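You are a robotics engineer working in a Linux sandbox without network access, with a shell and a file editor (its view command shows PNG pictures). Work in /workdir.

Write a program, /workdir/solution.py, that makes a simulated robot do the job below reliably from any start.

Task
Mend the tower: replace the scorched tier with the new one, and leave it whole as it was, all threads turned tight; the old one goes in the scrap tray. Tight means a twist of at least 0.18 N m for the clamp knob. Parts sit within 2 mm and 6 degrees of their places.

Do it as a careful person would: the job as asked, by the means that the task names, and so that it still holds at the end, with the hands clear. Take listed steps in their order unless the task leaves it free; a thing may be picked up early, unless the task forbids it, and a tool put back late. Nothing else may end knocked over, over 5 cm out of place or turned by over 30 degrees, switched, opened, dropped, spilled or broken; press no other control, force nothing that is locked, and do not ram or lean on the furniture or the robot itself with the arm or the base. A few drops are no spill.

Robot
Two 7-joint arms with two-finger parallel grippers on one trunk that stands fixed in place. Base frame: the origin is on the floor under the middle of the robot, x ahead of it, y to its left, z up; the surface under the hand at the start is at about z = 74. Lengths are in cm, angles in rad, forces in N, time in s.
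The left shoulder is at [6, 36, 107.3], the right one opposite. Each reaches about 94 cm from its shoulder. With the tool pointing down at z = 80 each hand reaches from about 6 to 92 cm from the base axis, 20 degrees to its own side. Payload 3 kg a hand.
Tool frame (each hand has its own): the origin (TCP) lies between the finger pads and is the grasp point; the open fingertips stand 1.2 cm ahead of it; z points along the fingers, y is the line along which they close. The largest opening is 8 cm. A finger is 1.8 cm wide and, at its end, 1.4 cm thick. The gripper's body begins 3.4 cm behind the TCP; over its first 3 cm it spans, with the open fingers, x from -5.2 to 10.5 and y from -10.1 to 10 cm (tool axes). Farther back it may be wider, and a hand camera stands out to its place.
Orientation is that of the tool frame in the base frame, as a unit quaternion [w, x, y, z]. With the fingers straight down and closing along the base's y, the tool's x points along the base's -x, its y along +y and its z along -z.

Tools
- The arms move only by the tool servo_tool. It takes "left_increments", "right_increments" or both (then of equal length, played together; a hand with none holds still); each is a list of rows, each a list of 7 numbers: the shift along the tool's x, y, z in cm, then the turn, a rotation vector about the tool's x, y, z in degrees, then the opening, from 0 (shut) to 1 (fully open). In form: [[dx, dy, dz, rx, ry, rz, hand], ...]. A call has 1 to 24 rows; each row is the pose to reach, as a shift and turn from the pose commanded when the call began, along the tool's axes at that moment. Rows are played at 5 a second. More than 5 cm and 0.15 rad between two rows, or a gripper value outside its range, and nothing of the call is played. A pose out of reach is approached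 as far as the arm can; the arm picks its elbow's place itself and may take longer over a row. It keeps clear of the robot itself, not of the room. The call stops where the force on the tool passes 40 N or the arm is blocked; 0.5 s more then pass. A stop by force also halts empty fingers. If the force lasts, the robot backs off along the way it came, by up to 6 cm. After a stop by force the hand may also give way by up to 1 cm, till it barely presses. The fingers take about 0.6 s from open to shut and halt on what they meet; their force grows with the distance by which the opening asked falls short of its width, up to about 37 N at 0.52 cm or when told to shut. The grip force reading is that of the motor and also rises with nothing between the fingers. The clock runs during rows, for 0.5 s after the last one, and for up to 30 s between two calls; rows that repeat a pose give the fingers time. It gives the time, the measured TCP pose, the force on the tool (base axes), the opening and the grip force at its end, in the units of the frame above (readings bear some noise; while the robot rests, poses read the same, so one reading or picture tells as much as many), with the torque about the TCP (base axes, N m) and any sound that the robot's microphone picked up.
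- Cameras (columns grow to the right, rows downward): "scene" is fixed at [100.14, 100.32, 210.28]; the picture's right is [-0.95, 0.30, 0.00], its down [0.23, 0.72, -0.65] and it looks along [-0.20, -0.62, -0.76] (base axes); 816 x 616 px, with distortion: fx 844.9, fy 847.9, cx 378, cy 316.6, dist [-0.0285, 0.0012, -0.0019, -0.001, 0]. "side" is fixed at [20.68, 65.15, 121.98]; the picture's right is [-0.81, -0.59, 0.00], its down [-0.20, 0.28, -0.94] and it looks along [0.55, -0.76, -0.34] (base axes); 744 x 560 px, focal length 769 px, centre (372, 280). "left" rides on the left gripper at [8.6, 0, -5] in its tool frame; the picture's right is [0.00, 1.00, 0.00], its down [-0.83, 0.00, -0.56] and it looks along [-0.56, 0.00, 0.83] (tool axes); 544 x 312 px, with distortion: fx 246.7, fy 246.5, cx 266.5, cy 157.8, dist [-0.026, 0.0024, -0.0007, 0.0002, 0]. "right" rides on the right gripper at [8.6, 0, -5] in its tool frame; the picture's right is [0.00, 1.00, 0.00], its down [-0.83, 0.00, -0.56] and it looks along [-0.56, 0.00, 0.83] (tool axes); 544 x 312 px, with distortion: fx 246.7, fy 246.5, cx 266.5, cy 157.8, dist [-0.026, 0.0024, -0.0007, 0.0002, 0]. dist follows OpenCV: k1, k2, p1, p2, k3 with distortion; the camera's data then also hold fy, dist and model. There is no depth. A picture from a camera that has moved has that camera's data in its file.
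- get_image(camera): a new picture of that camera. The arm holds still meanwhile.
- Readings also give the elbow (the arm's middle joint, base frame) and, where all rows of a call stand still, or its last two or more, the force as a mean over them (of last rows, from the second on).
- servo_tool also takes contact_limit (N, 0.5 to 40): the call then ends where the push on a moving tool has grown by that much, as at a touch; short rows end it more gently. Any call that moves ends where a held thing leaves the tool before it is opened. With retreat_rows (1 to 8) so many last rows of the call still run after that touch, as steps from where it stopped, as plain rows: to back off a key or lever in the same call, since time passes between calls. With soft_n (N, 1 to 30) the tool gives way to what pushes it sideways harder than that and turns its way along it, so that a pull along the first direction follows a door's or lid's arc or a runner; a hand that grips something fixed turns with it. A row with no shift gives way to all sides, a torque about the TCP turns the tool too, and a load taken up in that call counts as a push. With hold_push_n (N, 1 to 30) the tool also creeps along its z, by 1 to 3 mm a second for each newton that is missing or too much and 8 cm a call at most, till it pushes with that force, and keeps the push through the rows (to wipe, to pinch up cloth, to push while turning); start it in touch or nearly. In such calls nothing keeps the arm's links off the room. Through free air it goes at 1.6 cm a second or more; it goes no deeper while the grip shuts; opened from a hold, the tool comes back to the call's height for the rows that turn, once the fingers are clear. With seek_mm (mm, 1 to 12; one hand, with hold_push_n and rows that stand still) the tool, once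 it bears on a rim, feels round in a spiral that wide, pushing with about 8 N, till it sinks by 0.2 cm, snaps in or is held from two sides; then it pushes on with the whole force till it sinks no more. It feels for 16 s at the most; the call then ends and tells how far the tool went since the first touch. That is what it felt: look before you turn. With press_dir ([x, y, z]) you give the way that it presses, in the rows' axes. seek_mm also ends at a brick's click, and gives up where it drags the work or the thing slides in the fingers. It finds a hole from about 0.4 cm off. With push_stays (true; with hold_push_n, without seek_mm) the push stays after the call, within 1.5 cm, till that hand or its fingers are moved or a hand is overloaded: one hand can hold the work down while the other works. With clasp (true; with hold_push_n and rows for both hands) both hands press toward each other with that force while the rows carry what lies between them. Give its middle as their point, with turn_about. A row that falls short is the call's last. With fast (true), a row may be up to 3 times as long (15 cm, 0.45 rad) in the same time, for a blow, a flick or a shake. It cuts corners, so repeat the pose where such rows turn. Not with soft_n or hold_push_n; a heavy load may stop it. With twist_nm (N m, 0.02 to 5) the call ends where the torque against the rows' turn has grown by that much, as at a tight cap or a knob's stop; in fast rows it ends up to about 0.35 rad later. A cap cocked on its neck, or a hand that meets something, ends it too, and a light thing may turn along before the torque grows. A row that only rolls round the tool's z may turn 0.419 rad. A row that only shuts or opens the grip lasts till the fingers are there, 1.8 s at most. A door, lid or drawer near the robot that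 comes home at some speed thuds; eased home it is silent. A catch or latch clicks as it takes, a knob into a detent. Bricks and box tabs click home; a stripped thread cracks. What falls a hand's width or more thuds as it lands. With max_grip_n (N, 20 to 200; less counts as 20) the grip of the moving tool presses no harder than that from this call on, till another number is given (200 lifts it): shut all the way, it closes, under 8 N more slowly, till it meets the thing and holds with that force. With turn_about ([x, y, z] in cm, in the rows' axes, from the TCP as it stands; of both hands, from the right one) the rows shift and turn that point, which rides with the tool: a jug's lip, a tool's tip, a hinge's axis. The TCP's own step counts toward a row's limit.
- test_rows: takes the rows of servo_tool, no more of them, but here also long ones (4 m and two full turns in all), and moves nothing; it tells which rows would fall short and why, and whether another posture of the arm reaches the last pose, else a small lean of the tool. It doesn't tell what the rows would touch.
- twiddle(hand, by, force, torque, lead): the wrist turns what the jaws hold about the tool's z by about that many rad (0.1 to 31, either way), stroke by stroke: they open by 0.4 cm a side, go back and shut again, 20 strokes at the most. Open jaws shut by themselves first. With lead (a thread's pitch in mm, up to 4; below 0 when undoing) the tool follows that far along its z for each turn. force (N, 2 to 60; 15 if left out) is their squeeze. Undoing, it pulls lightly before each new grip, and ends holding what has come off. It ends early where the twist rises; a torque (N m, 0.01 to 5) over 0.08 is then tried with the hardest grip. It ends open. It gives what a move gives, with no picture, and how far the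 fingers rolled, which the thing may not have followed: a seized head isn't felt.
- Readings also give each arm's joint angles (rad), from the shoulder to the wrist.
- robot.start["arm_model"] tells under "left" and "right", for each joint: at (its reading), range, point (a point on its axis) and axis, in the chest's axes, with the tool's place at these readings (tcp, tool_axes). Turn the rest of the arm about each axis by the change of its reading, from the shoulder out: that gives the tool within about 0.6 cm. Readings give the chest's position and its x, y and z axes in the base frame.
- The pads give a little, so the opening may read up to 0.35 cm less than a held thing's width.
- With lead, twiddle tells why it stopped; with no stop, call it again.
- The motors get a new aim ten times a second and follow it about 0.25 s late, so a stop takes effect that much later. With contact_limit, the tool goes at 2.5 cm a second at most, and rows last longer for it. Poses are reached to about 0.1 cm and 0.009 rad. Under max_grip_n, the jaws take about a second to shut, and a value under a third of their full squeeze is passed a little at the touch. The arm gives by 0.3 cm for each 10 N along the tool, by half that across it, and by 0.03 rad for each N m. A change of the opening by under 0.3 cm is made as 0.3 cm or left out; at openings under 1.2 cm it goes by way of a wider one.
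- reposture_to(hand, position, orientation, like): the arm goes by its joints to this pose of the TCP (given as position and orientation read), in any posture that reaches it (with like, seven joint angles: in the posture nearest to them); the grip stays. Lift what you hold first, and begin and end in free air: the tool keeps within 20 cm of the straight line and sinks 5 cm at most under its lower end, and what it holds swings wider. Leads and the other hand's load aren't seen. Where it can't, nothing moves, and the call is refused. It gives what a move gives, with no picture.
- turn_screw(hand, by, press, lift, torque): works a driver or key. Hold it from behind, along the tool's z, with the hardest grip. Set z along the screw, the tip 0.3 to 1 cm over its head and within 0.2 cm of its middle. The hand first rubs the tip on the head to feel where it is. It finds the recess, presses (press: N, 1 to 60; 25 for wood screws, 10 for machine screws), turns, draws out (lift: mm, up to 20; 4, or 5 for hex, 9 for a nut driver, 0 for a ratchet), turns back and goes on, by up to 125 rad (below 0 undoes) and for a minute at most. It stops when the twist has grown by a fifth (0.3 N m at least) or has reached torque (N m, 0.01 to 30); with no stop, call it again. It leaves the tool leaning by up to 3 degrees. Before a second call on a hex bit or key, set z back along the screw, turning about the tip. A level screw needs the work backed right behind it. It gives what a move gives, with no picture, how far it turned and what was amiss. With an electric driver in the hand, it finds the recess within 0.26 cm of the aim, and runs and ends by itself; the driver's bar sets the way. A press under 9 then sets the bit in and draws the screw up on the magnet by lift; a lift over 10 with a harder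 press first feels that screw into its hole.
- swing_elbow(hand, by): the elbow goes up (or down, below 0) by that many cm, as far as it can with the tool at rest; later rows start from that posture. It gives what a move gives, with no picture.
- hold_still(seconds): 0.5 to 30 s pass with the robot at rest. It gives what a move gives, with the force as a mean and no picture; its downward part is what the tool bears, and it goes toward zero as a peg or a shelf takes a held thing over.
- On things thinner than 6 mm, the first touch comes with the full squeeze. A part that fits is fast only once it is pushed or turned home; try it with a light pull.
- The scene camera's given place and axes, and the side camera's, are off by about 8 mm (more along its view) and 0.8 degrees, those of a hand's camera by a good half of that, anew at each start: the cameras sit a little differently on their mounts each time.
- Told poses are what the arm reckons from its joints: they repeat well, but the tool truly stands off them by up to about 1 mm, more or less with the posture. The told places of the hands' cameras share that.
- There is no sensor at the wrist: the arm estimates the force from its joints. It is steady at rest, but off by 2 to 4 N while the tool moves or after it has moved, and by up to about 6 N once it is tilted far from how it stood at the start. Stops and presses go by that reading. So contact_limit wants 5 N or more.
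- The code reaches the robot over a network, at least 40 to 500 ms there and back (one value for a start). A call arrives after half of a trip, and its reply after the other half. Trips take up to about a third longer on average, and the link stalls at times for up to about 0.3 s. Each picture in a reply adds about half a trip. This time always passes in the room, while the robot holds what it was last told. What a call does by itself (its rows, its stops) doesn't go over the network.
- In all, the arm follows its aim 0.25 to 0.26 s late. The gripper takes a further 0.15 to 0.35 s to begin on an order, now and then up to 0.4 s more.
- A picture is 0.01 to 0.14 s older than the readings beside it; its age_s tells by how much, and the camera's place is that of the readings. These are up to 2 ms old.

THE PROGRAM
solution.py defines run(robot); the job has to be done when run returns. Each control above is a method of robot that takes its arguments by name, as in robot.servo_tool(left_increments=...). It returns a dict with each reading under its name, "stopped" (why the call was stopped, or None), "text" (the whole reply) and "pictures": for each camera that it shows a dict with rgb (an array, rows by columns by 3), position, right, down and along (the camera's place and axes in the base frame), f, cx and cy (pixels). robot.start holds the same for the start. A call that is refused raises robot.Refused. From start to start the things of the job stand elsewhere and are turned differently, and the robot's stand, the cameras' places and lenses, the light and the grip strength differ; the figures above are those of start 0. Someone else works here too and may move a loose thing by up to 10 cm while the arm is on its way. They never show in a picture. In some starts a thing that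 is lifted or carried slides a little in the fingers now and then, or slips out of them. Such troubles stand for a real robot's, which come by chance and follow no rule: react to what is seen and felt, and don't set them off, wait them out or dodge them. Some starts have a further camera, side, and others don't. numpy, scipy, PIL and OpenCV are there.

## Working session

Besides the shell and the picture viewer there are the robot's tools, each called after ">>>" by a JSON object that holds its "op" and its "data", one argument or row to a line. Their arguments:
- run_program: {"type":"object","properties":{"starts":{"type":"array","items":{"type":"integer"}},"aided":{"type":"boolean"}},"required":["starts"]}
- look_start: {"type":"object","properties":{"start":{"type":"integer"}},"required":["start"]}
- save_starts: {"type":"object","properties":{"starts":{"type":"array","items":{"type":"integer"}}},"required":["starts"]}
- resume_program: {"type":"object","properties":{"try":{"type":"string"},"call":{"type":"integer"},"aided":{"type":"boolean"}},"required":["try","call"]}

Start 0 reads:
time: 0.0
left_position: [53.12, 15.33, 111.58]
left_orientation: [0.0, 0.0, 1.0, 0.0]
left_ft_force: [0.0, 0.0, 0.0]
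left_torque: [0.0, 0.0, 0.0]
left_opening: 8.01
left_finger_force: 0.1
left_joint angles: [0.323, -0.129, 0.087, 2.101, 0.012, 1.169, 0.405]
left_elbow: [9.61, 34.0, 139.69]
right_position: [62.55, -27.98, 109.4]
right_orientation: [0.0, 0.0, 1.0, 0.0]
right_ft_force: [0.0, 0.0, 0.0]
right_torque: [0.0, 0.0, 0.0]
right_opening: 8.01
right_finger_force: 0.0
right_joint angles: [0.098, 0.054, 0.044, 1.943, -0.003, 1.147, 0.143]
right_elbow: [15.81, -34.69, 138.4]
chest position: [-0.0, 0.01, 107.3]
chest axes: [[1.0, 0.0, 0.0], [0.0, 1.0, 0.0], [0.0, 0.0, 1.0]]
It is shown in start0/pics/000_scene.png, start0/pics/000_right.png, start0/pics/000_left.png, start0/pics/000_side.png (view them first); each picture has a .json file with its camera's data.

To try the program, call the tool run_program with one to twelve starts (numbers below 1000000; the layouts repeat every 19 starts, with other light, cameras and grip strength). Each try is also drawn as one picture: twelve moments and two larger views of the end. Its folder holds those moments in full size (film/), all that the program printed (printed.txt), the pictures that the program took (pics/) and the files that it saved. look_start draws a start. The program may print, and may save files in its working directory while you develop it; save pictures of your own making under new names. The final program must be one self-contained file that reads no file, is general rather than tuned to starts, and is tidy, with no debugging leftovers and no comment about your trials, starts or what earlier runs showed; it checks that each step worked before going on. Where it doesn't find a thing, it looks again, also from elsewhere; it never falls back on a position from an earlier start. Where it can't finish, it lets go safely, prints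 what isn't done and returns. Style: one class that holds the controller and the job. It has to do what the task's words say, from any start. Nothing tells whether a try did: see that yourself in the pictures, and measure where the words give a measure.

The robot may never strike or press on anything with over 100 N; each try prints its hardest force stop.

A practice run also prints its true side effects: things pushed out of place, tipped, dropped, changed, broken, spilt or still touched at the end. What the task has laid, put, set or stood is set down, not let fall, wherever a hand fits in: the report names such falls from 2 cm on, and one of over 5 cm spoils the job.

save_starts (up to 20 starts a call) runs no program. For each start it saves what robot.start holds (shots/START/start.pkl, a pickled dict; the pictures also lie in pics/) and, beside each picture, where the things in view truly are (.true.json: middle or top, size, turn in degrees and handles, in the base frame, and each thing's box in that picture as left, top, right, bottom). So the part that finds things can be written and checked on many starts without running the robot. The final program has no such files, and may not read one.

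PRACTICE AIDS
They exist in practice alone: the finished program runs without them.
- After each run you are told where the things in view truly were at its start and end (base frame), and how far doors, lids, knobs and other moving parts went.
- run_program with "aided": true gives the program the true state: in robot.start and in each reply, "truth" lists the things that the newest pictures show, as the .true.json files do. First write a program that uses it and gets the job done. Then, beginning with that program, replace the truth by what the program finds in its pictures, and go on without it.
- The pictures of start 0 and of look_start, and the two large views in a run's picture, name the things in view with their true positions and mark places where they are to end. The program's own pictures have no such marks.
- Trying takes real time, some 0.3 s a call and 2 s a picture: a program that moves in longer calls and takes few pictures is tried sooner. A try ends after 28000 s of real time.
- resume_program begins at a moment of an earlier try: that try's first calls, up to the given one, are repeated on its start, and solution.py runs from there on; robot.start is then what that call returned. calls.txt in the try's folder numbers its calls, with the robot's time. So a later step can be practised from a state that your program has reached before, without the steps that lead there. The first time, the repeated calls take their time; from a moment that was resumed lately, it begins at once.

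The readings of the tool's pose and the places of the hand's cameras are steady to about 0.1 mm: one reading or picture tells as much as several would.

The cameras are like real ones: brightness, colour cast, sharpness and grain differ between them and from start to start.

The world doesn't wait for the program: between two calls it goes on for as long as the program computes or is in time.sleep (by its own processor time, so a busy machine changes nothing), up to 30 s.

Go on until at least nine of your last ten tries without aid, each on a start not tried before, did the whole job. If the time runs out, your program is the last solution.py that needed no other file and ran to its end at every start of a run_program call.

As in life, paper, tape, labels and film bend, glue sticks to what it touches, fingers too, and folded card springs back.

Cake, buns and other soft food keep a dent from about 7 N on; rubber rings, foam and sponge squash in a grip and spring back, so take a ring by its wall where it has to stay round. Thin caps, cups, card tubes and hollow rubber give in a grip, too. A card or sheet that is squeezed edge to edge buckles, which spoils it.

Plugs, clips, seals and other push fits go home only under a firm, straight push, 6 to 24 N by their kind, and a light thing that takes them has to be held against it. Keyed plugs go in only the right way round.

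```bash
cd /workdir; ls -laR . | head -50; for f in start0/pics/*.json; do echo $f; cat $f; echo; done; nproc; free -g; python3 -V; pip list 2>/dev/null
```

```text
.:
total 16
drwxr-xr-x  4 agent agent 4096 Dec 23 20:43 .
drwxr-xr-x 22 root  root  4096 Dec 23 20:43 ..
drwxr-xr-x  2 agent agent 4096 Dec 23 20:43 pics
drwxr-xr-x  3 agent agent 4096 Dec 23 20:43 start0

./pics:
total 8
drwxr-xr-x 2 agent agent 4096 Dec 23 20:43 .
drwxr-xr-x 4 agent agent 4096 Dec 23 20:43 ..

./start0:
total 12
drwxr-xr-x 3 agent agent 4096 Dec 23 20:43 .
drwxr-xr-x 4 agent agent 4096 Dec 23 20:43 ..
drwxr-xr-x 2 agent agent 4096 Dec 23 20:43 pics

./start0/pics:
total 1656
drwxr-xr-x 2 agent agent   4096 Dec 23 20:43 .
drwxr-xr-x 3 agent agent   4096 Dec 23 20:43 ..
-rw-r--r-- 1 agent agent    271 Jan  1  1970 000_left.json
-rw-r--r-- 1 agent agent 203709 Jan  1  1970 000_left.png
-rw-r--r-- 1 agent agent    273 Jan  1  1970 000_right.json
-rw-r--r-- 1 agent agent 261100 Jan  1  1970 000_right.png
-rw-r--r-- 1 agent agent    275 Jan  1  1970 000_scene.json
-rw-r--r-- 1 agent agent 558383 Jan  1  1970 000_scene.png
-rw-r--r-- 1 agent agent    195 Jan  1  1970 000_side.json
-rw-r--r-- 1 agent agent 639036 Jan  1  1970 000_side.png
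start0/pics/000_left.json
{"position": [44.43, 15.26, 116.65], "right": [-0.0009, 1.0, -0.0013], "down": [0.8265, 0.0015, 0.563], "along": [0.563, -0.0006, -0.8265], "f": 246.7, "cx": 266.5, "cy": 157.8, "fy": 246.5, "dist": [-0.026, 0.0024, -0.0007, 0.0002, 0], "model": "radial", "age_s": 0.039}
start0/pics/000_right.json
{"position": [53.86, -27.98, 114.52], "right": [0.0003, 1.0, -0.0015], "down": [0.8263, 0.0007, 0.5632], "along": [0.5632, -0.0014, -0.8263], "f": 246.7, "cx": 266.5, "cy": 157.8, "fy": 246.5, "dist": [-0.026, 0.0024, -0.0007, 0.0002, 0], "model": "radial", "age_s": 0.041}
start0/pics/000_scene.json
{"position": [100.14, 100.32, 210.28], "right": [-0.9526, 0.3042, 0.0], "down": [0.2312, 0.7239, -0.65], "along": [-0.1977, -0.6192, -0.7599], "f": 844.9, "cx": 378.0, "cy": 316.6, "fy": 847.9, "dist": [-0.0285, 0.0012, -0.0019, -0.001, 0], "model": "radial", "age_s": 0.044}
start0/pics/000_side.json
{"position": [20.68, 65.15, 121.98], "right": [-0.81, -0.5865, 0.0], "down": [-0.2013, 0.2781, -0.9392], "along": [0.5508, -0.7607, -0.3433], "f": 769.3, "cx": 372.0, "cy": 280.0, "age_s": 0.046}
2
               total        used        free      shared  buff/cache   available
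Mem:               3           0           3           0           0           3
Swap:              0           0           0
Python 3.13.15
```

View /workdir/start0/pics/000_scene.png

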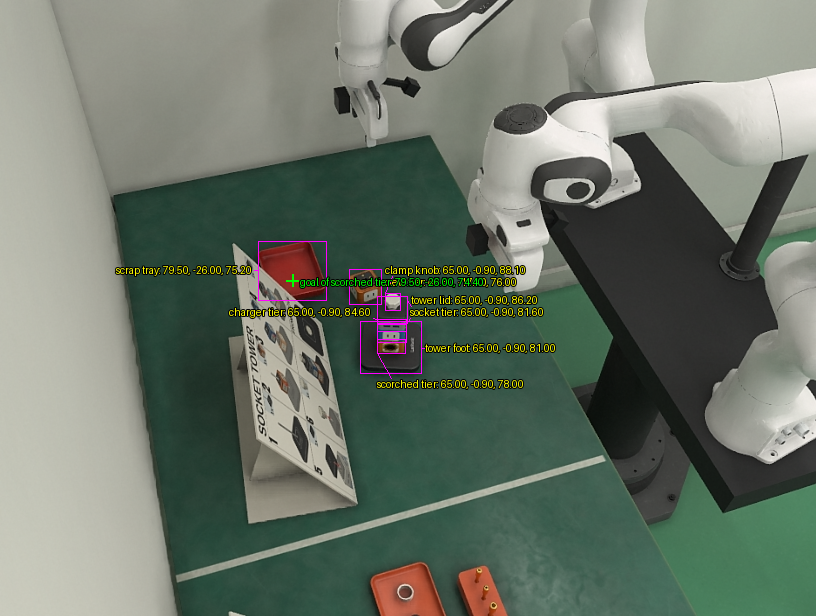

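View /workdir/start0/pics/000_right.png

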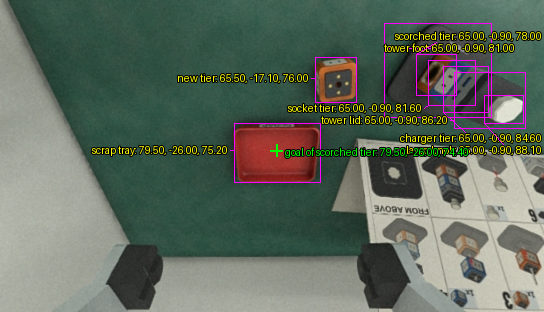

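View /workdir/start0/pics/000_left.png

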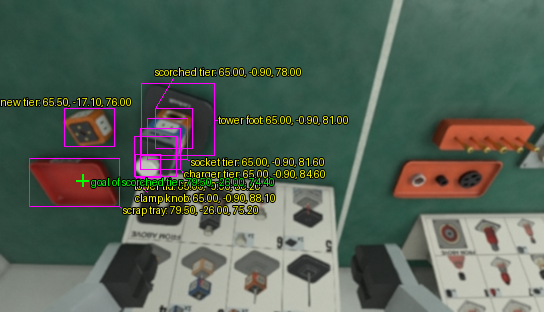

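View /workdir/start0/pics/000_side.png

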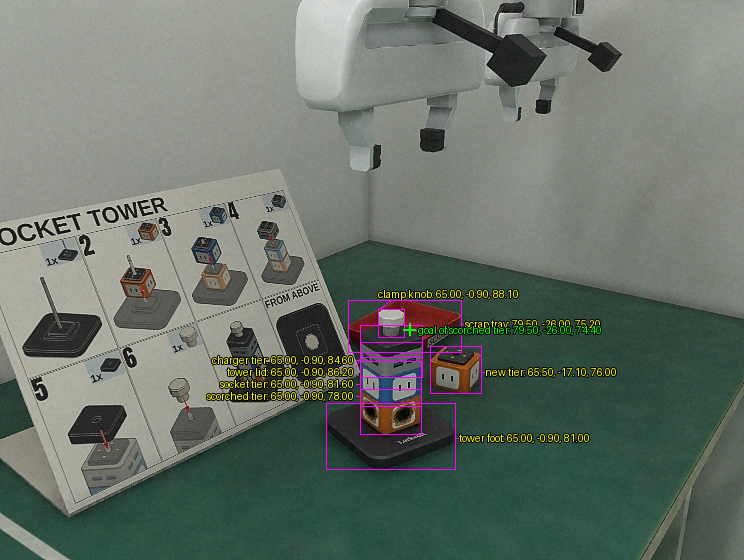

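>>> {"op": "save_starts", "data": {
  "starts": [0,1,2,3,4,5,6,7,8,9,10,11,12,13,14,15,16,17,18]
}}

```text
shots/0: start.pkl, pics/000_scene.true.json, pics/000_right.true.json, pics/000_left.true.json, pics/000_side.true.json
shots/1: start.pkl, pics/000_scene.true.json, pics/000_right.true.json, pics/000_left.true.json, pics/000_side.true.json
shots/2: start.pkl, pics/000_scene.true.json, pics/000_right.true.json, pics/000_left.true.json, pics/000_side.true.json
shots/3: start.pkl, pics/000_scene.true.json, pics/000_right.true.json, pics/000_left.true.json, pics/000_side.true.json
shots/4: start.pkl, pics/000_scene.true.json, pics/000_right.true.json, pics/000_left.true.json, pics/000_side.true.json
shots/5: start.pkl, pics/000_scene.true.json, pics/000_right.true.json, pics/000_left.true.json, pics/000_side.true.json
shots/6: start.pkl, pics/000_scene.true.json, pics/000_right.true.json, pics/000_left.true.json, pics/000_side.true.json
shots/7: start.pkl, pics/000_scene.true.json, pics/000_right.true.json, pics/000_left.true.json, pics/000_side.true.json
shots/8: start.pkl, pics/000_scene.true.json, pics/000_right.true.json, pics/000_left.true.json, pics/000_side.true.json
shots/9: start.pkl, pics/000_scene.true.json, pics/000_right.true.json, pics/000_left.true.json, pics/000_side.true.json
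shots/10: start.pkl, pics/000_scene.true.json, pics/000_right.true.json, pics/000_left.true.json, pics/000_side.true.json
shots/11: start.pkl, pics/000_scene.true.json, pics/000_right.true.json, pics/000_left.true.json, pics/000_side.true.json
shots/12: start.pkl, pics/000_scene.true.json, pics/000_right.true.json, pics/000_left.true.json, pics/000_side.true.json
shots/13: start.pkl, pics/000_scene.true.json, pics/000_right.true.json, pics/000_left.true.json, pics/000_side.true.json
shots/14: start.pkl, pics/000_scene.true.json, pics/000_right.true.json, pics/000_left.true.json, pics/000_side.true.json
shots/15: start.pkl, pics/000_scene.true.json, pics/000_right.true.json, pics/000_left.true.json, pics/000_side.true.json
shots/16: start.pkl, pics/000_scene.true.json, pics/000_right.true.json, pics/000_left.true.json, pics/000_side.true.json
shots/17: start.pkl, pics/000_scene.true.json, pics/000_right.true.json, pics/000_left.true.json, pics/000_side.true.json
shots/18: start.pkl, pics/000_scene.true.json, pics/000_right.true.json, pics/000_left.true.json, pics/000_side.true.json
```

```bash
cd /workdir; ls -R shots/0; cat shots/0/pics/000_scene.true.json; echo; python3 -c "
import pickle,pprint
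d=pickle.load(open('shots/0/start.pkl','rb'))
for k,v in d.items():
    if k=='pictures':
        for c,p in v.items():
            print(c,{a:(b.shape if a=='rgb' else b) for a,b in p.items()})
    else:
        print(k); pprint.pprint(v,width=200)
"; python3 -c "
import numpy,scipy,cv2,PIL;print(numpy.__version__,scipy.__version__,cv2.__version__,PIL.__version__)
import matplotlib"
```

```text
shots/0:
pics
start.pkl

shots/0/pics:
000_left.json
000_left.png
000_left.true.json
000_right.json
000_right.png
000_right.true.json
000_scene.json
000_scene.png
000_scene.true.json
000_side.json
000_side.png
000_side.true.json
{"time_s": 0.0, "things": [{"name": "tower foot", "centre": [65.0, -0.9, 81.0], "size": [12.0, 12.0, 14.0], "yaw": -110.0, "tilt": 0, "foot_top_z": [74.0, 88.0], "box": [360, 321, 421, 373]}, {"name": "new tier", "centre": [65.5, -17.1, 76.0], "size": [5.4, 5.4, 4.1], "yaw": 8.0, "tilt": 0, "foot_top_z": [74.0, 78.1], "box": [349, 269, 381, 304]}, {"name": "socket tier", "centre": [65.0, -0.9, 81.6], "size": [5.4, 5.4, 4.1], "yaw": -110.0, "tilt": 0, "foot_top_z": [79.6, 83.7], "box": [377, 324, 406, 342]}, {"name": "charger tier", "centre": [65.0, -0.9, 84.6], "size": [5.4, 5.4, 2.9], "yaw": -110.0, "tilt": 0, "foot_top_z": [83.2, 86.1], "box": [377, 319, 406, 331]}, {"name": "tower lid", "centre": [65.0, -0.9, 86.2], "size": [5.4, 5.4, 1.3], "yaw": -110.0, "tilt": 0, "foot_top_z": [85.6, 86.9], "box": [377, 296, 407, 323]}, {"name": "clamp knob", "centre": [65.0, -0.9, 88.1], "size": [3.0, 3.0, 2.4], "yaw": -110.0, "tilt": 0, "foot_top_z": [86.9, 89.3], "box": [385, 293, 400, 310]}, {"name": "scorched tier", "centre": [65.0, -0.9, 78.0], "size": [5.4, 5.4, 4.1], "yaw": -110.0, "tilt": 0, "foot_top_z": [76.0, 80.1], "box": [377, 339, 405, 353]}, {"name":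 "scrap tray", "top": [79.5, -26.0, 74.4], "size": [13.8, 10.8], "yaw": -90.0}, {"name": "scrap tray", "centre": [79.5, -26.0, 75.2], "size": [15.0, 12.0, 2.4], "yaw": -90.0, "tilt": 0, "foot_top_z": [74.0, 76.4], "box": [258, 241, 326, 300]}]}
stopped
None
text
('time: 0.0\n'
 'left_position: [53.12, 15.33, 111.58]\n'
 'left_orientation: [0.0, 0.0, 1.0, 0.0]\n'
 'left_ft_force: [0.0, 0.0, 0.0]\n'
 'left_torque: [0.0, 0.0, 0.0]\n'
 'left_opening: 8.01\n'
 'left_finger_force: 0.1\n'
 'left_joint angles: [0.323, -0.129, 0.087, 2.101, 0.012, 1.169, 0.405]\n'
 'left_elbow: [9.61, 34.0, 139.69]\n'
 'right_position: [62.55, -27.98, 109.4]\n'
 'right_orientation: [0.0, 0.0, 1.0, 0.0]\n'
 'right_ft_force: [0.0, 0.0, 0.0]\n'
 'right_torque: [0.0, 0.0, 0.0]\n'
 'right_opening: 8.01\n'
 'right_finger_force: 0.0\n'
 'right_joint angles: [0.098, 0.054, 0.044, 1.943, -0.003, 1.147, 0.143]\n'
 'right_elbow: [15.81, -34.69, 138.4]\n'
 'chest position: [-0.0, 0.01, 107.3]\n'
 'chest axes: [[1.0, 0.0, 0.0], [0.0, 1.0, 0.0], [0.0, 0.0, 1.0]]')
time
0.0
left_position
[53.12, 15.33, 111.58]
left_orientation
[0.0, 0.0, 1.0, 0.0]
left_ft_force
[0.0, 0.0, 0.0]
left_torque
[0.0, 0.0, 0.0]
left_opening
8.01
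left_finger_force
0.1
left_joint angles
[0.323, -0.129, 0.087, 2.101, 0.012, 1.169, 0.405]
left_elbow
[9.61, 34.0, 139.69]
right_position
[62.55, -27.98, 109.4]
right_orientation
[0.0, 0.0, 1.0, 0.0]
right_ft_force
[0.0, 0.0, 0.0]
right_torque
[0.0, 0.0, 0.0]
right_opening
8.01
right_finger_force
0.0
right_joint angles
[0.098, 0.054, 0.044, 1.943, -0.003, 1.147, 0.143]
right_elbow
[15.81, -34.69, 138.4]
chest position
[-0.0, 0.01, 107.3]
chest axes
[[1.0, 0.0, 0.0], [0.0, 1.0, 0.0], [0.0, 0.0, 1.0]]
scene {'position': array([100.14, 100.32, 210.28]), 'right': array([-0.9526,  0.3042,  0.    ]), 'down': array([ 0.2312,  0.7239, -0.65  ]), 'along': array([-0.1977, -0.6192, -0.7599]), 'f': 844.9, 'cx': 378.0, 'cy': 316.6, 'fy': 847.9, 'dist': array([-0.0285,  0.0012, -0.0019, -0.001 ,  0.    ]), 'model': 'radial', 'age_s': 0.044, 'rgb': (616, 816, 3)}
right {'position': array([ 53.86, -27.98, 114.52]), 'right': array([ 3.0e-04,  1.0e+00, -1.5e-03]), 'down': array([8.263e-01, 7.000e-04, 5.632e-01]), 'along': array([ 0.5632, -0.0014, -0.8263]), 'f': 246.7, 'cx': 266.5, 'cy': 157.8, 'fy': 246.5, 'dist': array([-0.026 ,  0.0024, -0.0007,  0.0002,  0.    ]), 'model': 'radial', 'age_s': 0.041, 'rgb': (312, 544, 3)}
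left {'position': array([ 44.43,  15.26, 116.65]), 'right': array([-9.0e-04,  1.0e+00, -1.3e-03]), 'down': array([0.8265, 0.0015, 0.563 ]), 'along': array([ 5.630e-01, -6.000e-04, -8.265e-01]), 'f': 246.7, 'cx': 266.5, 'cy': 157.8, 'fy': 246.5, 'dist': array([-0.026 ,  0.0024, -0.0007,  0.0002,  0.    ]), 'model': 'radial', 'age_s': 0.039, 'rgb': (312, 544, 3)}
side {'position': array([ 20.68,  65.15, 121.98]), 'right': array([-0.81  , -0.5865,  0.    ]), 'down': array([-0.2013,  0.2781, -0.9392]), 'along': array([ 0.5508, -0.7607, -0.3433]), 'f': 769.3, 'cx': 372.0, 'cy': 280.0, 'age_s': 0.046, 'rgb': (560, 744, 3)}
arm_model
{'left': {'at': [0.32289, -0.12985, 0.08657, 2.1019, 0.01292, 1.16937, 0.40422],
          'axis': [[0.0, 0.0, -1.0], [0.3173, 0.9483, 0.0], [0.1229, -0.0411, -0.9916], [0.3974, 0.9176, 0.0112], [-0.8463, 0.3617, 0.3909], [0.3927, 0.9197, -0.0007], [0.0004, 0.0006, 1.0]],
          'point': [[6.0, 36.0, 0.0], [6.0, 36.0, 0.0], [2.12, 37.3, 31.33], [9.62, 34.04, 32.4], [45.05, 18.79, 24.98], [45.05, 18.79, 24.98], [53.13, 15.32, 14.28]],
          'range': [[-2.86234, 2.86234], [-1.72788, 1.72788], [-2.86234, 2.86234], [0.10472, 3.03687], [-2.86234, 2.86234], [-0.57596, 3.12414], [-3.64774, 2.07694]],
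          'slides': [False, False, False, False, False, False, False],
          'tcp': [53.13, 15.32, 4.28],
          'tool_axes': [[-1.0, -0.0006, 0.0004], [-0.0006, 1.0, -0.0006], [-0.0004, -0.0006, -1.0]]},
 'right': {'at': [0.09844, 0.05341, 0.04328, 1.9422, -0.00297, 1.14651, 0.14329],
           'axis': [[0.0, 0.0, 1.0], [-0.0983, 0.9952, 0.0], [0.053, 0.0052, 0.9986], [-0.1412, 0.99, 0.0023], [0.9019, 0.1296, -0.412], [-0.1425, 0.9898, -0.0005], [-0.0004, -0.0005, -1.0]],
           'point': [[6.0, -36.0, 0.0], [6.0, -36.0, 0.0], [7.68, -35.83, 31.56], [15.83, -34.67, 31.12], [53.83, -29.23, 22.81], [53.83, -29.23, 22.81], [62.54, -27.98, 12.11]],
           'range': [[-2.86234, 2.86234], [-1.72788, 1.72788], [-2.86234, 2.86234], [0.10472, 3.03687], [-2.86234, 2.86234], [-0.57596, 3.12414], [-3.64774, 2.07694]],
           'slides': [False, False, False, False, False, False, False],
           'tcp': [62.54, -27.99, 2.11],
           'tool_axes': [[-1.0, 0.0003, 0.0004], [0.0003, 1.0, -0.0005], [-0.0004, -0.0005, -1.0]]}}
2.3.5 1.16.1 4.12.0 12.3.0Traceback (most recent call last):
  File "<string>", line 3, in <module>
    import matplotlib
ModuleNotFoundError: No module named 'matplotlib'
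```

```bash
cd /workdir; cat > dump.py <<'E'
import pickle,json,sys,glob
for s in map(int,sys.argv[1:]):
    d=pickle.load(open(f'shots/{s}/start.pkl','rb'))
    print('==',s,'L',d['left_position'],'R',d['right_position'],d['left_orientation'],d['right_orientation'],'chest',d['chest position'],{c:(p['rgb'].shape[:2],round(p['f'])) for c,p in d['pictures'].items()}, d['pictures']['scene']['position'])
    seen={}
    for f in glob.glob(f'shots/{s}/pics/*.true.json'):
        for t in json.load(open(f))['things']:
            if 'centre' in t: seen[t['name']]=t
    for n,t in sorted(seen.items(),key=lambda a:a[1]['foot_top_z'][0]):
        print('   ',n,t['centre'][:2],t['size'],t['yaw'],t['tilt'],t['foot_top_z'])
E
python3 dump.py $(seq 0 18)
```

```text
== 0 L [53.12, 15.33, 111.58] R [62.55, -27.98, 109.4] [0.0, 0.0, 1.0, 0.0] [0.0, 0.0, 1.0, 0.0] chest [-0.0, 0.01, 107.3] {'scene': ((616, 816), 845), 'right': ((312, 544), 247), 'left': ((312, 544), 247), 'side': ((560, 744), 769)} [100.14 100.32 210.28]
    tower foot [65.0, -0.9] [12.0, 12.0, 14.0] -110.0 0 [74.0, 88.0]
    new tier [65.5, -17.1] [5.4, 5.4, 4.1] 8.0 0 [74.0, 78.1]
    scrap tray [79.5, -26.0] [15.0, 12.0, 2.4] -90.0 0 [74.0, 76.4]
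    scorched tier [65.0, -0.9] [5.4, 5.4, 4.1] -110.0 0 [76.0, 80.1]
    socket tier [65.0, -0.9] [5.4, 5.4, 4.1] -110.0 0 [79.6, 83.7]
    charger tier [65.0, -0.9] [5.4, 5.4, 2.9] -110.0 0 [83.2, 86.1]
    tower lid [65.0, -0.9] [5.4, 5.4, 1.3] -110.0 0 [85.6, 86.9]
    clamp knob [65.0, -0.9] [3.0, 3.0, 2.4] -110.0 0 [86.9, 89.3]
== 1 L [59.08, 23.5, 102.56] R [60.72, -20.25, 107.11] [0.0, 0.0, 1.0, 0.0] [0.0, 0.001, 1.0, 0.0] chest [-0.0, -0.01, 107.29] {'scene': ((616, 816), 845), 'right': ((312, 544), 247), 'left': ((312, 544), 247), 'side': ((560, 744), 769)} [ 26.48  88.3  156.3 ]
    tower foot [67.6, 8.6] [12.0, 12.0, 14.0] -92.0 0 [74.0, 88.0]
    new tier [79.7, 0.1] [5.4, 5.4, 4.1] 109.0 0 [74.0, 78.1]
    scrap tray [73.5, -18.2] [15.0, 12.0, 2.4] -21.0 0 [74.0, 76.4]
    thin pin [67.0, 59.0] [0.9, 0.9, 6.7] -90.0 0 [74.4, 81.1]
    scorched tier [67.6, 8.6] [5.4, 5.4, 4.1] -92.0 0 [76.0, 80.1]
    socket tier [67.6, 8.6] [5.4, 5.4, 4.1] -92.0 0 [79.6, 83.7]
    charger tier [67.6, 8.6] [5.4, 5.4, 2.9] -92.0 0 [83.2, 86.1]
    tower lid [67.6, 8.6] [5.4, 5.4, 1.3] -92.0 0 [85.6, 86.9]
    clamp knob [67.6, 8.6] [3.0, 3.0, 2.4] -92.0 0 [86.9, 89.3]
== 2 L [59.45, 30.94, 109.94] R [55.1, -17.41, 103.89] [0.0, 0.0, 1.0, 0.0] [0.0, 0.0, 1.0, 0.0] chest [0.0, -0.01, 107.3] {'scene': ((616, 816), 845), 'right': ((312, 544), 247), 'left': ((312, 544), 247), 'side': ((560, 744), 769)} [ 90.52  86.58 174.65]
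    tower foot [67.3, 11.0] [12.0, 12.0, 14.0] -87.0 0 [74.0, 88.0]
    new tier [76.2, -3.9] [5.4, 5.4, 4.1] 36.0 0 [74.0, 78.1]
    scrap tray [79.5, -21.0] [15.0, 12.0, 2.4] -90.0 0 [74.0, 76.4]
    thin pin [67.0, 59.0] [0.9, 0.9, 6.7] -90.0 0 [74.4, 81.1]
    thick earth pin [67.0, 62.0] [1.1, 1.1, 6.7] -90.0 0 [74.4, 81.1]
    scorched tier [67.3, 11.0] [5.4, 5.4, 4.1] -87.0 0 [76.0, 80.1]
    socket tier [67.3, 11.0] [5.4, 5.4, 4.1] -87.0 0 [79.6, 83.7]
    charger tier [67.3, 11.0] [5.4, 5.4, 2.9] -87.0 0 [83.2, 86.1]
    tower lid [67.3, 11.0] [5.4, 5.4, 1.3] -87.0 0 [85.6, 86.9]
    clamp knob [67.3, 11.0] [3.0, 3.0, 2.4] -87.0 0 [86.9, 89.3]
== 3 L [50.11, 20.44, 113.08] R [62.63, -29.84, 112.11] [0.0, 0.0, 1.0, 0.0] [0.0, 0.0, 1.0, 0.0] chest [0.0, -0.0, 107.3] {'scene': ((616, 816), 845), 'right': ((312, 544), 247), 'left': ((312, 544), 247), 'side': ((560, 744), 736)} [ 19.49  54.67 136.42]
    tower foot [55.1, 0.6] [12.0, 12.0, 14.0] -121.0 0 [74.0, 88.0]
    new tier [49.8, -16.3] [5.4, 5.4, 4.1] -125.0 0 [74.0, 78.1]
    scrap tray [69.5, -26.0] [15.0, 12.0, 2.4] -90.0 0 [74.0, 76.4]
    scorched tier [55.1, 0.6] [5.4, 5.4, 4.1] -121.0 0 [76.0, 80.1]
    socket tier [55.1, 0.6] [5.4, 5.4, 4.1] -121.0 0 [79.6, 83.7]
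    charger tier [55.1, 0.6] [5.4, 5.4, 2.9] -121.0 0 [83.2, 86.1]
    tower lid [55.1, 0.6] [5.4, 5.4, 1.3] -121.0 0 [85.6, 86.9]
    clamp knob [55.1, 0.6] [3.0, 3.0, 2.4] -121.0 0 [86.9, 89.3]
== 4 L [57.83, 31.32, 106.64] R [61.71, -29.24, 103.38] [0.0, 0.0, 1.0, 0.0] [0.0, -0.001, 1.0, -0.001] chest [-0.01, -0.01, 107.31] {'scene': ((616, 816), 845), 'right': ((312, 544), 247), 'left': ((312, 544), 247), 'side': ((560, 744), 769)} [ 90.85  94.61 162.53]
    tower foot [69.7, 9.9] [12.0, 12.0, 14.0] -157.0 0 [74.0, 88.0]
    new tier [74.9, -2.7] [5.4, 5.4, 4.1] -80.0 0 [74.0, 78.1]
    scrap tray [79.5, -21.0] [15.0, 12.0, 2.4] -90.0 0 [74.0, 76.4]
    pin holder [67.0, 62.0] [16.4, 5.2, 2.8] -90.0 0 [74.0, 76.8]
    thin pin [67.0, 65.0] [0.9, 0.9, 6.7] -90.0 0 [74.4, 81.1]
    thick earth pin [67.0, 62.0] [1.1, 1.1, 6.7] -90.0 0 [74.4, 81.1]
    clamp ring [78.5, 53.8] [2.7, 2.7, 1.2] -90.0 0 [74.4, 75.6]
    scorched tier [69.7, 9.9] [5.4, 5.4, 4.1] -157.0 0 [76.0, 80.1]
    socket tier [69.7, 9.9] [5.4, 5.4, 4.1] -157.0 0 [79.6, 83.7]
    charger tier [69.7, 9.9] [5.4, 5.4, 2.9] -157.0 0 [83.2, 86.1]
    tower lid [69.7, 9.9] [5.4, 5.4, 1.3] -157.0 0 [85.6, 86.9]
    clamp knob [69.7, 9.9] [3.0, 3.0, 2.4] -157.0 0 [86.9, 89.3]
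== 5 L [46.14, 23.01, 103.08] R [52.62, -25.54, 109.17] [0.0, 0.0, 1.0, 0.0] [-0.001, -0.001, 1.0, 0.0] chest [0.01, -0.0, 107.31] {'scene': ((616, 816), 845), 'right': ((312, 544), 247), 'left': ((312, 544), 247), 'side': ((560, 744), 769)} [ 44.88  66.57 149.78]
    tower foot [65.4, 2.2] [12.0, 12.0, 14.0] -102.0 0 [74.0, 88.0]
    new tier [62.5, -11.3] [5.4, 5.4, 4.1] -139.0 0 [74.0, 78.1]
    scrap tray [79.5, -16.0] [15.0, 12.0, 2.4] -90.0 0 [74.0, 76.4]
    scorched tier [65.4, 2.2] [5.4, 5.4, 4.1] -102.0 0 [76.0, 80.1]
    socket tier [65.4, 2.2] [5.4, 5.4, 4.1] -102.0 0 [79.6, 83.7]
    charger tier [65.4, 2.2] [5.4, 5.4, 2.9] -102.0 0 [83.2, 86.1]
    tower lid [65.4, 2.2] [5.4, 5.4, 1.3] -102.0 0 [85.6, 86.9]
    clamp knob [65.4, 2.2] [3.0, 3.0, 2.4] -102.0 0 [86.9, 89.3]
== 6 L [55.15, 25.99, 102.56] R [48.35, -20.37, 106.65] [0.0, 0.0, 1.0, 0.0] [0.0, 0.0, 1.0, 0.0] chest [-0.01, 0.01, 107.3] {'scene': ((616, 816), 845), 'right': ((312, 544), 247), 'left': ((312, 544), 247), 'side': ((560, 744), 769)} [ -2.41 122.02 185.64]
    tower foot [54.5, 11.4] [12.0, 12.0, 14.0] -70.0 0 [74.0, 88.0]
    new tier [70.6, 5.9] [5.4, 5.4, 4.1] 92.0 0 [74.0, 78.1]
    tower leaflet [88.7, 15.3] [42.0, 19.3, 26.5] -86.0 0 [74.0, 100.5]
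    scrap tray [74.5, -16.0] [15.0, 12.0, 2.4] -90.0 0 [74.0, 76.4]
    thin pin [62.0, 61.0] [0.9, 0.9, 6.7] -90.0 0 [74.4, 81.1]
    scorched tier [54.5, 11.4] [5.4, 5.4, 4.1] -70.0 0 [76.0, 80.1]
    socket tier [54.5, 11.4] [5.4, 5.4, 4.1] -70.0 0 [79.6, 83.7]
    charger tier [54.5, 11.4] [5.4, 5.4, 2.9] -70.0 0 [83.2, 86.1]
    tower lid [54.5, 11.4] [5.4, 5.4, 1.3] -70.0 0 [85.6, 86.9]
    clamp knob [54.5, 11.4] [3.0, 3.0, 2.4] -70.0 0 [86.9, 89.3]
== 7 L [55.79, 24.52, 105.38] R [63.26, -25.76, 110.19] [0.001, 0.001, 1.0, 0.0] [-0.001, -0.001, 1.0, 0.0] chest [0.02, 0.01, 107.3] {'scene': ((616, 816), 722), 'right': ((312, 544), 247), 'left': ((312, 544), 247), 'side': ((560, 744), 769)} [ 87.82 -46.36 159.77]
    tower foot [66.2, 12.4] [12.0, 12.0, 14.0] -168.0 0 [74.0, 88.0]
    new tier [69.2, -17.7] [5.4, 5.4, 4.1] 173.0 0 [74.0, 78.1]
    scrap tray [81.8, -11.9] [15.0, 12.0, 2.4] 83.0 0 [74.0, 76.4]
    thin pin [72.0, 56.0] [0.9, 0.9, 6.7] -90.0 0 [74.4, 81.1]
    scorched tier [66.2, 12.4] [5.4, 5.4, 4.1] -168.0 0 [76.0, 80.1]
    socket tier [66.2, 12.4] [5.4, 5.4, 4.1] -168.0 0 [79.6, 83.7]
    charger tier [66.2, 12.4] [5.4, 5.4, 2.9] -168.0 0 [83.2, 86.1]
    tower lid [66.2, 12.4] [5.4, 5.4, 1.3] -168.0 0 [85.6, 86.9]
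    clamp knob [66.2, 12.4] [3.0, 3.0, 2.4] -168.0 0 [86.9, 89.3]
== 8 L [50.26, 33.33, 111.43] R [51.59, -12.1, 106.32] [0.0, 0.0, 1.0, 0.0] [0.0, 0.0, 1.0, 0.0] chest [-0.01, -0.0, 107.3] {'scene': ((616, 816), 773), 'right': ((312, 544), 247), 'left': ((312, 544), 247), 'side': ((560, 744), 769)} [ 69.16  70.1  149.12]
    tower foot [64.8, 20.1] [12.0, 12.0, 14.0] -94.0 0 [74.0, 88.0]
    new tier [64.0, -4.8] [5.4, 5.4, 4.1] -19.0 0 [74.0, 78.1]
    scrap tray [79.5, -16.0] [15.0, 12.0, 2.4] -90.0 0 [74.0, 76.4]
    scorched tier [64.8, 20.1] [5.4, 5.4, 4.1] -94.0 0 [76.0, 80.1]
    socket tier [64.8, 20.1] [5.4, 5.4, 4.1] -94.0 0 [79.6, 83.7]
    charger tier [64.8, 20.1] [5.4, 5.4, 2.9] -94.0 0 [83.2, 86.1]
    tower lid [64.8, 20.1] [5.4, 5.4, 1.3] -94.0 0 [85.6, 86.9]
    clamp knob [64.8, 20.1] [3.0, 3.0, 2.4] -94.0 0 [86.9, 89.3]
== 9 L [52.34, 36.68, 102.51] R [65.24, -17.21, 108.17] [0.0, 0.0, 1.0, 0.0] [-0.001, 0.001, 1.0, 0.0] chest [0.0, -0.01, 107.3] {'scene': ((616, 816), 845), 'right': ((312, 544), 247), 'left': ((312, 544), 247), 'side': ((560, 744), 769)} [  3.72  67.14 119.97]
    tower foot [57.7, 13.4] [12.0, 12.0, 14.0] -129.0 0 [74.0, 88.0]
    new tier [43.0, 2.7] [5.4, 5.4, 4.1] 171.0 0 [74.0, 78.1]
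    scrap tray [65.0, -13.5] [15.0, 12.0, 2.4] -130.0 0 [74.0, 76.4]
    pin holder [57.0, 67.0] [16.4, 5.2, 2.8] -90.0 0 [74.0, 76.8]
    thin pin [57.0, 70.0] [0.9, 0.9, 6.7] -90.0 0 [74.4, 81.1]
    clamp ring [68.5, 58.8] [2.7, 2.7, 1.2] -90.0 0 [74.4, 75.6]
    thick earth pin [57.0, 67.0] [1.1, 1.1, 6.7] -90.0 0 [74.4, 81.1]
    cable seal [68.5, 64.0] [2.1, 2.1, 1.8] -90.0 0 [74.4, 76.2]
    scorched tier [57.7, 13.4] [5.4, 5.4, 4.1] -129.0 0 [76.0, 80.1]
    socket tier [57.7, 13.4] [5.4, 5.4, 4.1] -129.0 0 [79.6, 83.7]
    charger tier [57.7, 13.4] [5.4, 5.4, 2.9] -129.0 0 [83.2, 86.1]
    tower lid [57.7, 13.4] [5.4, 5.4, 1.3] -129.0 0 [85.6, 86.9]
    clamp knob [57.7, 13.4] [3.0, 3.0, 2.4] -129.0 0 [86.9, 89.3]
== 10 L [62.12, 26.53, 111.74] R [65.58, -15.56, 107.62] [0.0, 0.0, 1.0, 0.0] [0.0, 0.0, 1.0, 0.0] chest [-0.0, 0.01, 107.3] {'scene': ((616, 816), 845), 'right': ((312, 544), 247), 'left': ((312, 544), 247), 'side': ((560, 744), 769)} [  0.57  71.91 164.58]
    tower foot [63.2, 11.1] [12.0, 12.0, 14.0] -49.0 0 [74.0, 88.0]
    new tier [62.4, -8.9] [5.4, 5.4, 4.1] -133.0 0 [74.0, 78.1]
    scrap tray [74.5, -16.0] [15.0, 12.0, 2.4] -90.0 0 [74.0, 76.4]
    tower leaflet [93.0, 0.0] [42.0, 19.3, 26.5] -89.0 0 [74.0, 100.5]
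    scorched tier [63.2, 11.1] [5.4, 5.4, 4.1] -49.0 0 [76.0, 80.1]
    socket tier [63.2, 11.1] [5.4, 5.4, 4.1] -49.0 0 [79.6, 83.7]
    charger tier [63.2, 11.1] [5.4, 5.4, 2.9] -49.0 0 [83.2, 86.1]
    tower lid [63.2, 11.1] [5.4, 5.4, 1.3] -49.0 0 [85.6, 86.9]
    clamp knob [63.2, 11.1] [3.0, 3.0, 2.4] -49.0 0 [86.9, 89.3]
== 11 L [51.38, 33.15, 104.79] R [61.91, -23.67, 106.13] [0.0, 0.0, 1.0, 0.0] [0.0, 0.001, 1.0, 0.0] chest [-0.0, -0.01, 107.29] {'scene': ((616, 816), 845), 'right': ((312, 544), 247), 'left': ((312, 544), 247), 'side': ((560, 744), 769)} [ 86.89  81.09 122.21]
    tower foot [62.6, 11.9] [12.0, 12.0, 14.0] -77.0 0 [74.0, 88.0]
    new tier [70.8, -2.4] [5.4, 5.4, 4.1] -94.0 0 [74.0, 78.1]
    scrap tray [79.5, -16.0] [15.0, 12.0, 2.4] -90.0 0 [74.0, 76.4]
    thin pin [67.0, 64.0] [0.9, 0.9, 6.7] -90.0 0 [74.4, 81.1]
    scorched tier [62.6, 11.9] [5.4, 5.4, 4.1] -77.0 0 [76.0, 80.1]
    socket tier [62.6, 11.9] [5.4, 5.4, 4.1] -77.0 0 [79.6, 83.7]
    charger tier [62.6, 11.9] [5.4, 5.4, 2.9] -77.0 0 [83.2, 86.1]
    tower lid [62.6, 11.9] [5.4, 5.4, 1.3] -77.0 0 [85.6, 86.9]
    clamp knob [62.6, 11.9] [3.0, 3.0, 2.4] -77.0 0 [86.9, 89.3]
== 12 L [51.86, 26.45, 109.69] R [51.57, -13.17, 105.23] [0.0, 0.0, 1.0, 0.0] [0.0, -0.001, 1.0, 0.0] chest [0.0, 0.0, 107.29] {'scene': ((616, 816), 845), 'right': ((312, 544), 247), 'left': ((312, 544), 247), 'side': ((560, 744), 769)} [ 46.86  75.4  118.57]
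    tower foot [74.7, 14.0] [12.0, 12.0, 14.0] -101.0 0 [74.0, 88.0]
    new tier [57.2, 0.5] [5.4, 5.4, 4.1] -101.0 0 [74.0, 78.1]
    scrap tray [82.0, -5.8] [15.0, 12.0, 2.4] 2.0 0 [74.0, 76.4]
    scorched tier [74.7, 14.0] [5.4, 5.4, 4.1] -101.0 0 [76.0, 80.1]
    socket tier [74.7, 14.0] [5.4, 5.4, 4.1] -101.0 0 [79.6, 83.7]
    charger tier [74.7, 14.0] [5.4, 5.4, 2.9] -101.0 0 [83.2, 86.1]
    tower lid [74.7, 14.0] [5.4, 5.4, 1.3] -101.0 0 [85.6, 86.9]
    clamp knob [74.7, 14.0] [3.0, 3.0, 2.4] -101.0 0 [86.9, 89.3]
== 13 L [45.42, 31.71, 103.61] R [52.43, -19.96, 113.21] [0.001, -0.001, 1.0, -0.001] [0.0, 0.0, 1.0, 0.0] chest [-0.01, 0.01, 107.3] {'scene': ((616, 816), 830), 'right': ((312, 544), 247), 'left': ((312, 544), 247), 'side': ((560, 744), 769)} [ 40.53  71.76 134.5 ]
    tower foot [82.1, 12.8] [12.0, 12.0, 14.0] -5.0 0 [74.0, 88.0]
    new tier [67.3, 9.3] [5.4, 5.4, 4.1] -107.0 0 [74.0, 78.1]
    scrap tray [63.0, -6.5] [15.0, 12.0, 2.4] 159.0 0 [74.0, 76.4]
    scorched tier [82.1, 12.8] [5.4, 5.4, 4.1] -5.0 0 [76.0, 80.1]
    socket tier [82.1, 12.8] [5.4, 5.4, 4.1] -5.0 0 [79.6, 83.7]
    charger tier [82.1, 12.8] [5.4, 5.4, 2.9] -5.0 0 [83.2, 86.1]
    tower lid [82.1, 12.8] [5.4, 5.4, 1.3] -5.0 0 [85.6, 86.9]
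    clamp knob [82.1, 12.8] [3.0, 3.0, 2.4] -5.0 0 [86.9, 89.3]
== 14 L [47.69, 32.34, 104.74] R [55.4, -14.27, 105.18] [0.0, 0.0, 1.0, 0.0] [0.0, 0.0, 1.0, 0.0] chest [0.0, 0.0, 107.3] {'scene': ((616, 816), 845), 'right': ((312, 544), 247), 'left': ((312, 544), 247), 'side': ((560, 744), 769)} [ 48.85  98.11 165.04]
    tower foot [61.2, 14.1] [12.0, 12.0, 14.0] -126.0 0 [74.0, 88.0]
    new tier [57.4, -9.1] [5.4, 5.4, 4.1] 48.0 0 [74.0, 78.1]
    scrap tray [69.5, -16.0] [15.0, 12.0, 2.4] -90.0 0 [74.0, 76.4]
    tower leaflet [88.0, 5.7] [42.0, 19.3, 26.5] -90.0 0 [74.0, 100.5]
    thin pin [57.0, 64.0] [0.9, 0.9, 6.7] -90.0 0 [74.4, 81.1]
    thick earth pin [57.0, 67.0] [1.1, 1.1, 6.7] -90.0 0 [74.4, 81.1]
    clamp ring [68.5, 58.8] [2.7, 2.7, 1.2] -90.0 0 [74.4, 75.6]
    scorched tier [61.2, 14.1] [5.4, 5.4, 4.1] -126.0 0 [76.0, 80.1]
    socket tier [61.2, 14.1] [5.4, 5.4, 4.1] -126.0 0 [79.6, 83.7]
    charger tier [61.2, 14.1] [5.4, 5.4, 2.9] -126.0 0 [83.2, 86.1]
    tower lid [61.2, 14.1] [5.4, 5.4, 1.3] -126.0 0 [85.6, 86.9]
    clamp knob [61.2, 14.1] [3.0, 3.0, 2.4] -126.0 0 [86.9, 89.3]
== 15 L [52.6, 29.22, 102.39] R [65.78, -14.33, 103.39] [0.0, 0.0, 1.0, 0.0] [0.0, 0.0, 1.0, 0.0] chest [-0.01, 0.01, 107.32] {'scene': ((616, 816), 845), 'right': ((312, 544), 247), 'left': ((312, 544), 247), 'side': ((560, 744), 769)} [ 54.32  70.45 135.47]
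    tower foot [69.6, 17.2] [12.0, 12.0, 14.0] -50.0 0 [74.0, 88.0]
    new tier [63.0, 4.0] [5.4, 5.4, 4.1] 84.0 0 [74.0, 78.1]
    scrap tray [74.5, -16.0] [15.0, 12.0, 2.4] -90.0 0 [74.0, 76.4]
    tower leaflet [95.4, -1.1] [42.0, 19.3, 26.5] -96.0 0 [74.0, 100.5]
    thin pin [62.0, 64.0] [0.9, 0.9, 6.7] -90.0 0 [74.4, 81.1]
    scorched tier [69.6, 17.2] [5.4, 5.4, 4.1] -50.0 0 [76.0, 80.1]
    socket tier [69.6, 17.2] [5.4, 5.4, 4.1] -50.0 0 [79.6, 83.7]
    charger tier [69.6, 17.2] [5.4, 5.4, 2.9] -50.0 0 [83.2, 86.1]
    tower lid [69.6, 17.2] [5.4, 5.4, 1.3] -50.0 0 [85.6, 86.9]
    clamp knob [69.6, 17.2] [3.0, 3.0, 2.4] -50.0 0 [86.9, 89.3]
== 16 L [56.45, 21.6, 108.81] R [65.1, -19.68, 107.01] [0.0, 0.0, 1.0, 0.0] [0.0, 0.0, 1.0, 0.001] chest [-0.01, -0.01, 107.28] {'scene': ((616, 816), 845), 'right': ((312, 544), 247), 'left': ((312, 544), 247), 'side': ((560, 744), 769)} [ 38.05  77.54 170.05]
    tower foot [72.1, 7.1] [12.0, 12.0, 14.0] -56.0 0 [74.0, 88.0]
    new tier [65.2, -15.4] [5.4, 5.4, 4.1] 15.0 0 [74.0, 78.1]
    scrap tray [79.5, -21.0] [15.0, 12.0, 2.4] -90.0 0 [74.0, 76.4]
    scorched tier [72.1, 7.1] [5.4, 5.4, 4.1] -56.0 0 [76.0, 80.1]
    socket tier [72.1, 7.1] [5.4, 5.4, 4.1] -56.0 0 [79.6, 83.7]
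    charger tier [72.1, 7.1] [5.4, 5.4, 2.9] -56.0 0 [83.2, 86.1]
    tower lid [72.1, 7.1] [5.4, 5.4, 1.3] -56.0 0 [85.6, 86.9]
    clamp knob [72.1, 7.1] [3.0, 3.0, 2.4] -56.0 0 [86.9, 89.3]
== 17 L [66.41, 21.12, 106.69] R [49.46, -26.9, 110.08] [0.0, 0.0, 1.0, 0.0] [0.0, 0.0, 1.0, 0.0] chest [0.0, -0.0, 107.32] {'scene': ((616, 816), 845), 'right': ((312, 544), 247), 'left': ((312, 544), 247), 'side': ((560, 744), 769)} [-22.92 139.31 216.45]
    tower foot [67.9, 4.8] [12.0, 12.0, 14.0] -18.0 0 [74.0, 88.0]
    new tier [53.8, -6.1] [5.4, 5.4, 4.1] 161.0 0 [74.0, 78.1]
    tower leaflet [98.1, 8.0] [42.0, 19.3, 26.5] -93.0 0 [74.0, 100.5]
    thin pin [67.0, 54.0] [0.9, 0.9, 6.7] -90.0 0 [74.4, 81.1]
    clamp ring [78.5, 48.8] [2.7, 2.7, 1.2] -90.0 0 [74.4, 75.6]
    scorched tier [67.9, 4.8] [5.4, 5.4, 4.1] -18.0 0 [76.0, 80.1]
    socket tier [67.9, 4.8] [5.4, 5.4, 4.1] -18.0 0 [79.6, 83.7]
    charger tier [67.9, 4.8] [5.4, 5.4, 2.9] -18.0 0 [83.2, 86.1]
    tower lid [67.9, 4.8] [5.4, 5.4, 1.3] -18.0 0 [85.6, 86.9]
    clamp knob [67.9, 4.8] [3.0, 3.0, 2.4] -18.0 0 [86.9, 89.3]
== 18 L [63.57, 26.63, 108.98] R [63.18, -18.88, 105.36] [-0.002, -0.001, 1.0, -0.002] [0.0, 0.0, 1.0, 0.0] chest [0.0, -0.0, 107.3] {'scene': ((616, 816), 845), 'right': ((312, 544), 247), 'left': ((312, 544), 247), 'side': ((560, 744), 769)} [ 99.63  53.44 149.87]
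    tower foot [65.2, 3.6] [12.0, 12.0, 14.0] -151.0 0 [74.0, 88.0]
    new tier [77.5, -21.3] [5.4, 5.4, 4.1] -98.0 0 [74.0, 78.1]
    scrap tray [83.8, -6.0] [15.0, 12.0, 2.4] 177.0 0 [74.0, 76.4]
    thin pin [72.0, 54.0] [0.9, 0.9, 6.7] -90.0 0 [74.4, 81.1]
    thick earth pin [72.0, 57.0] [1.1, 1.1, 6.7] -90.0 0 [74.4, 81.1]
    scorched tier [65.2, 3.6] [5.4, 5.4, 4.1] -151.0 0 [76.0, 80.1]
    socket tier [65.2, 3.6] [5.4, 5.4, 4.1] -151.0 0 [79.6, 83.7]
    charger tier [65.2, 3.6] [5.4, 5.4, 2.9] -151.0 0 [83.2, 86.1]
    tower lid [65.2, 3.6] [5.4, 5.4, 1.3] -151.0 0 [85.6, 86.9]
    clamp knob [65.2, 3.6] [3.0, 3.0, 2.4] -151.0 0 [86.9, 89.3]
```

```bash
cd /workdir; mkdir -p v; cat > mont.py <<'E'
import sys,cv2,numpy as np
def mont(ims,cols,size=None):
    h=max(i.shape[0] for i in ims); w=max(i.shape[1] for i in ims)
    rows=(len(ims)+cols-1)//cols
    M=np.zeros((rows*h,cols*w,3),np.uint8)
    for k,i in enumerate(ims):
        M[(k//cols)*h:(k//cols)*h+i.shape[0],(k%cols)*w:(k%cols)*w+i.shape[1]]=i
    return M
if __name__=='__main__':
    out,cols,sc=sys.argv[1],int(sys.argv[2]),float(sys.argv[3])
    ims=[]
    for f in sys.argv[4:]:
        i=cv2.imread(f); i=cv2.resize(i,None,fx=sc,fy=sc,interpolation=cv2.INTER_AREA if sc<1 else cv2.INTER_CUBIC)
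        cv2.putText(i,f[-28:],(3,12),0,0.4,(0,255,255),1)
        ims.append(i)
    cv2.imwrite(out,mont(ims,cols))
E
python3 mont.py v/a.png 3 0.75 shots/{1,2,3,4,5,6,7,8,9}/pics/000_scene.png; python3 mont.py v/b.png 3 0.75 shots/{10,11,12,13,14,15,16,17,18}/pics/000_scene.png
```

```text
(no output)
```

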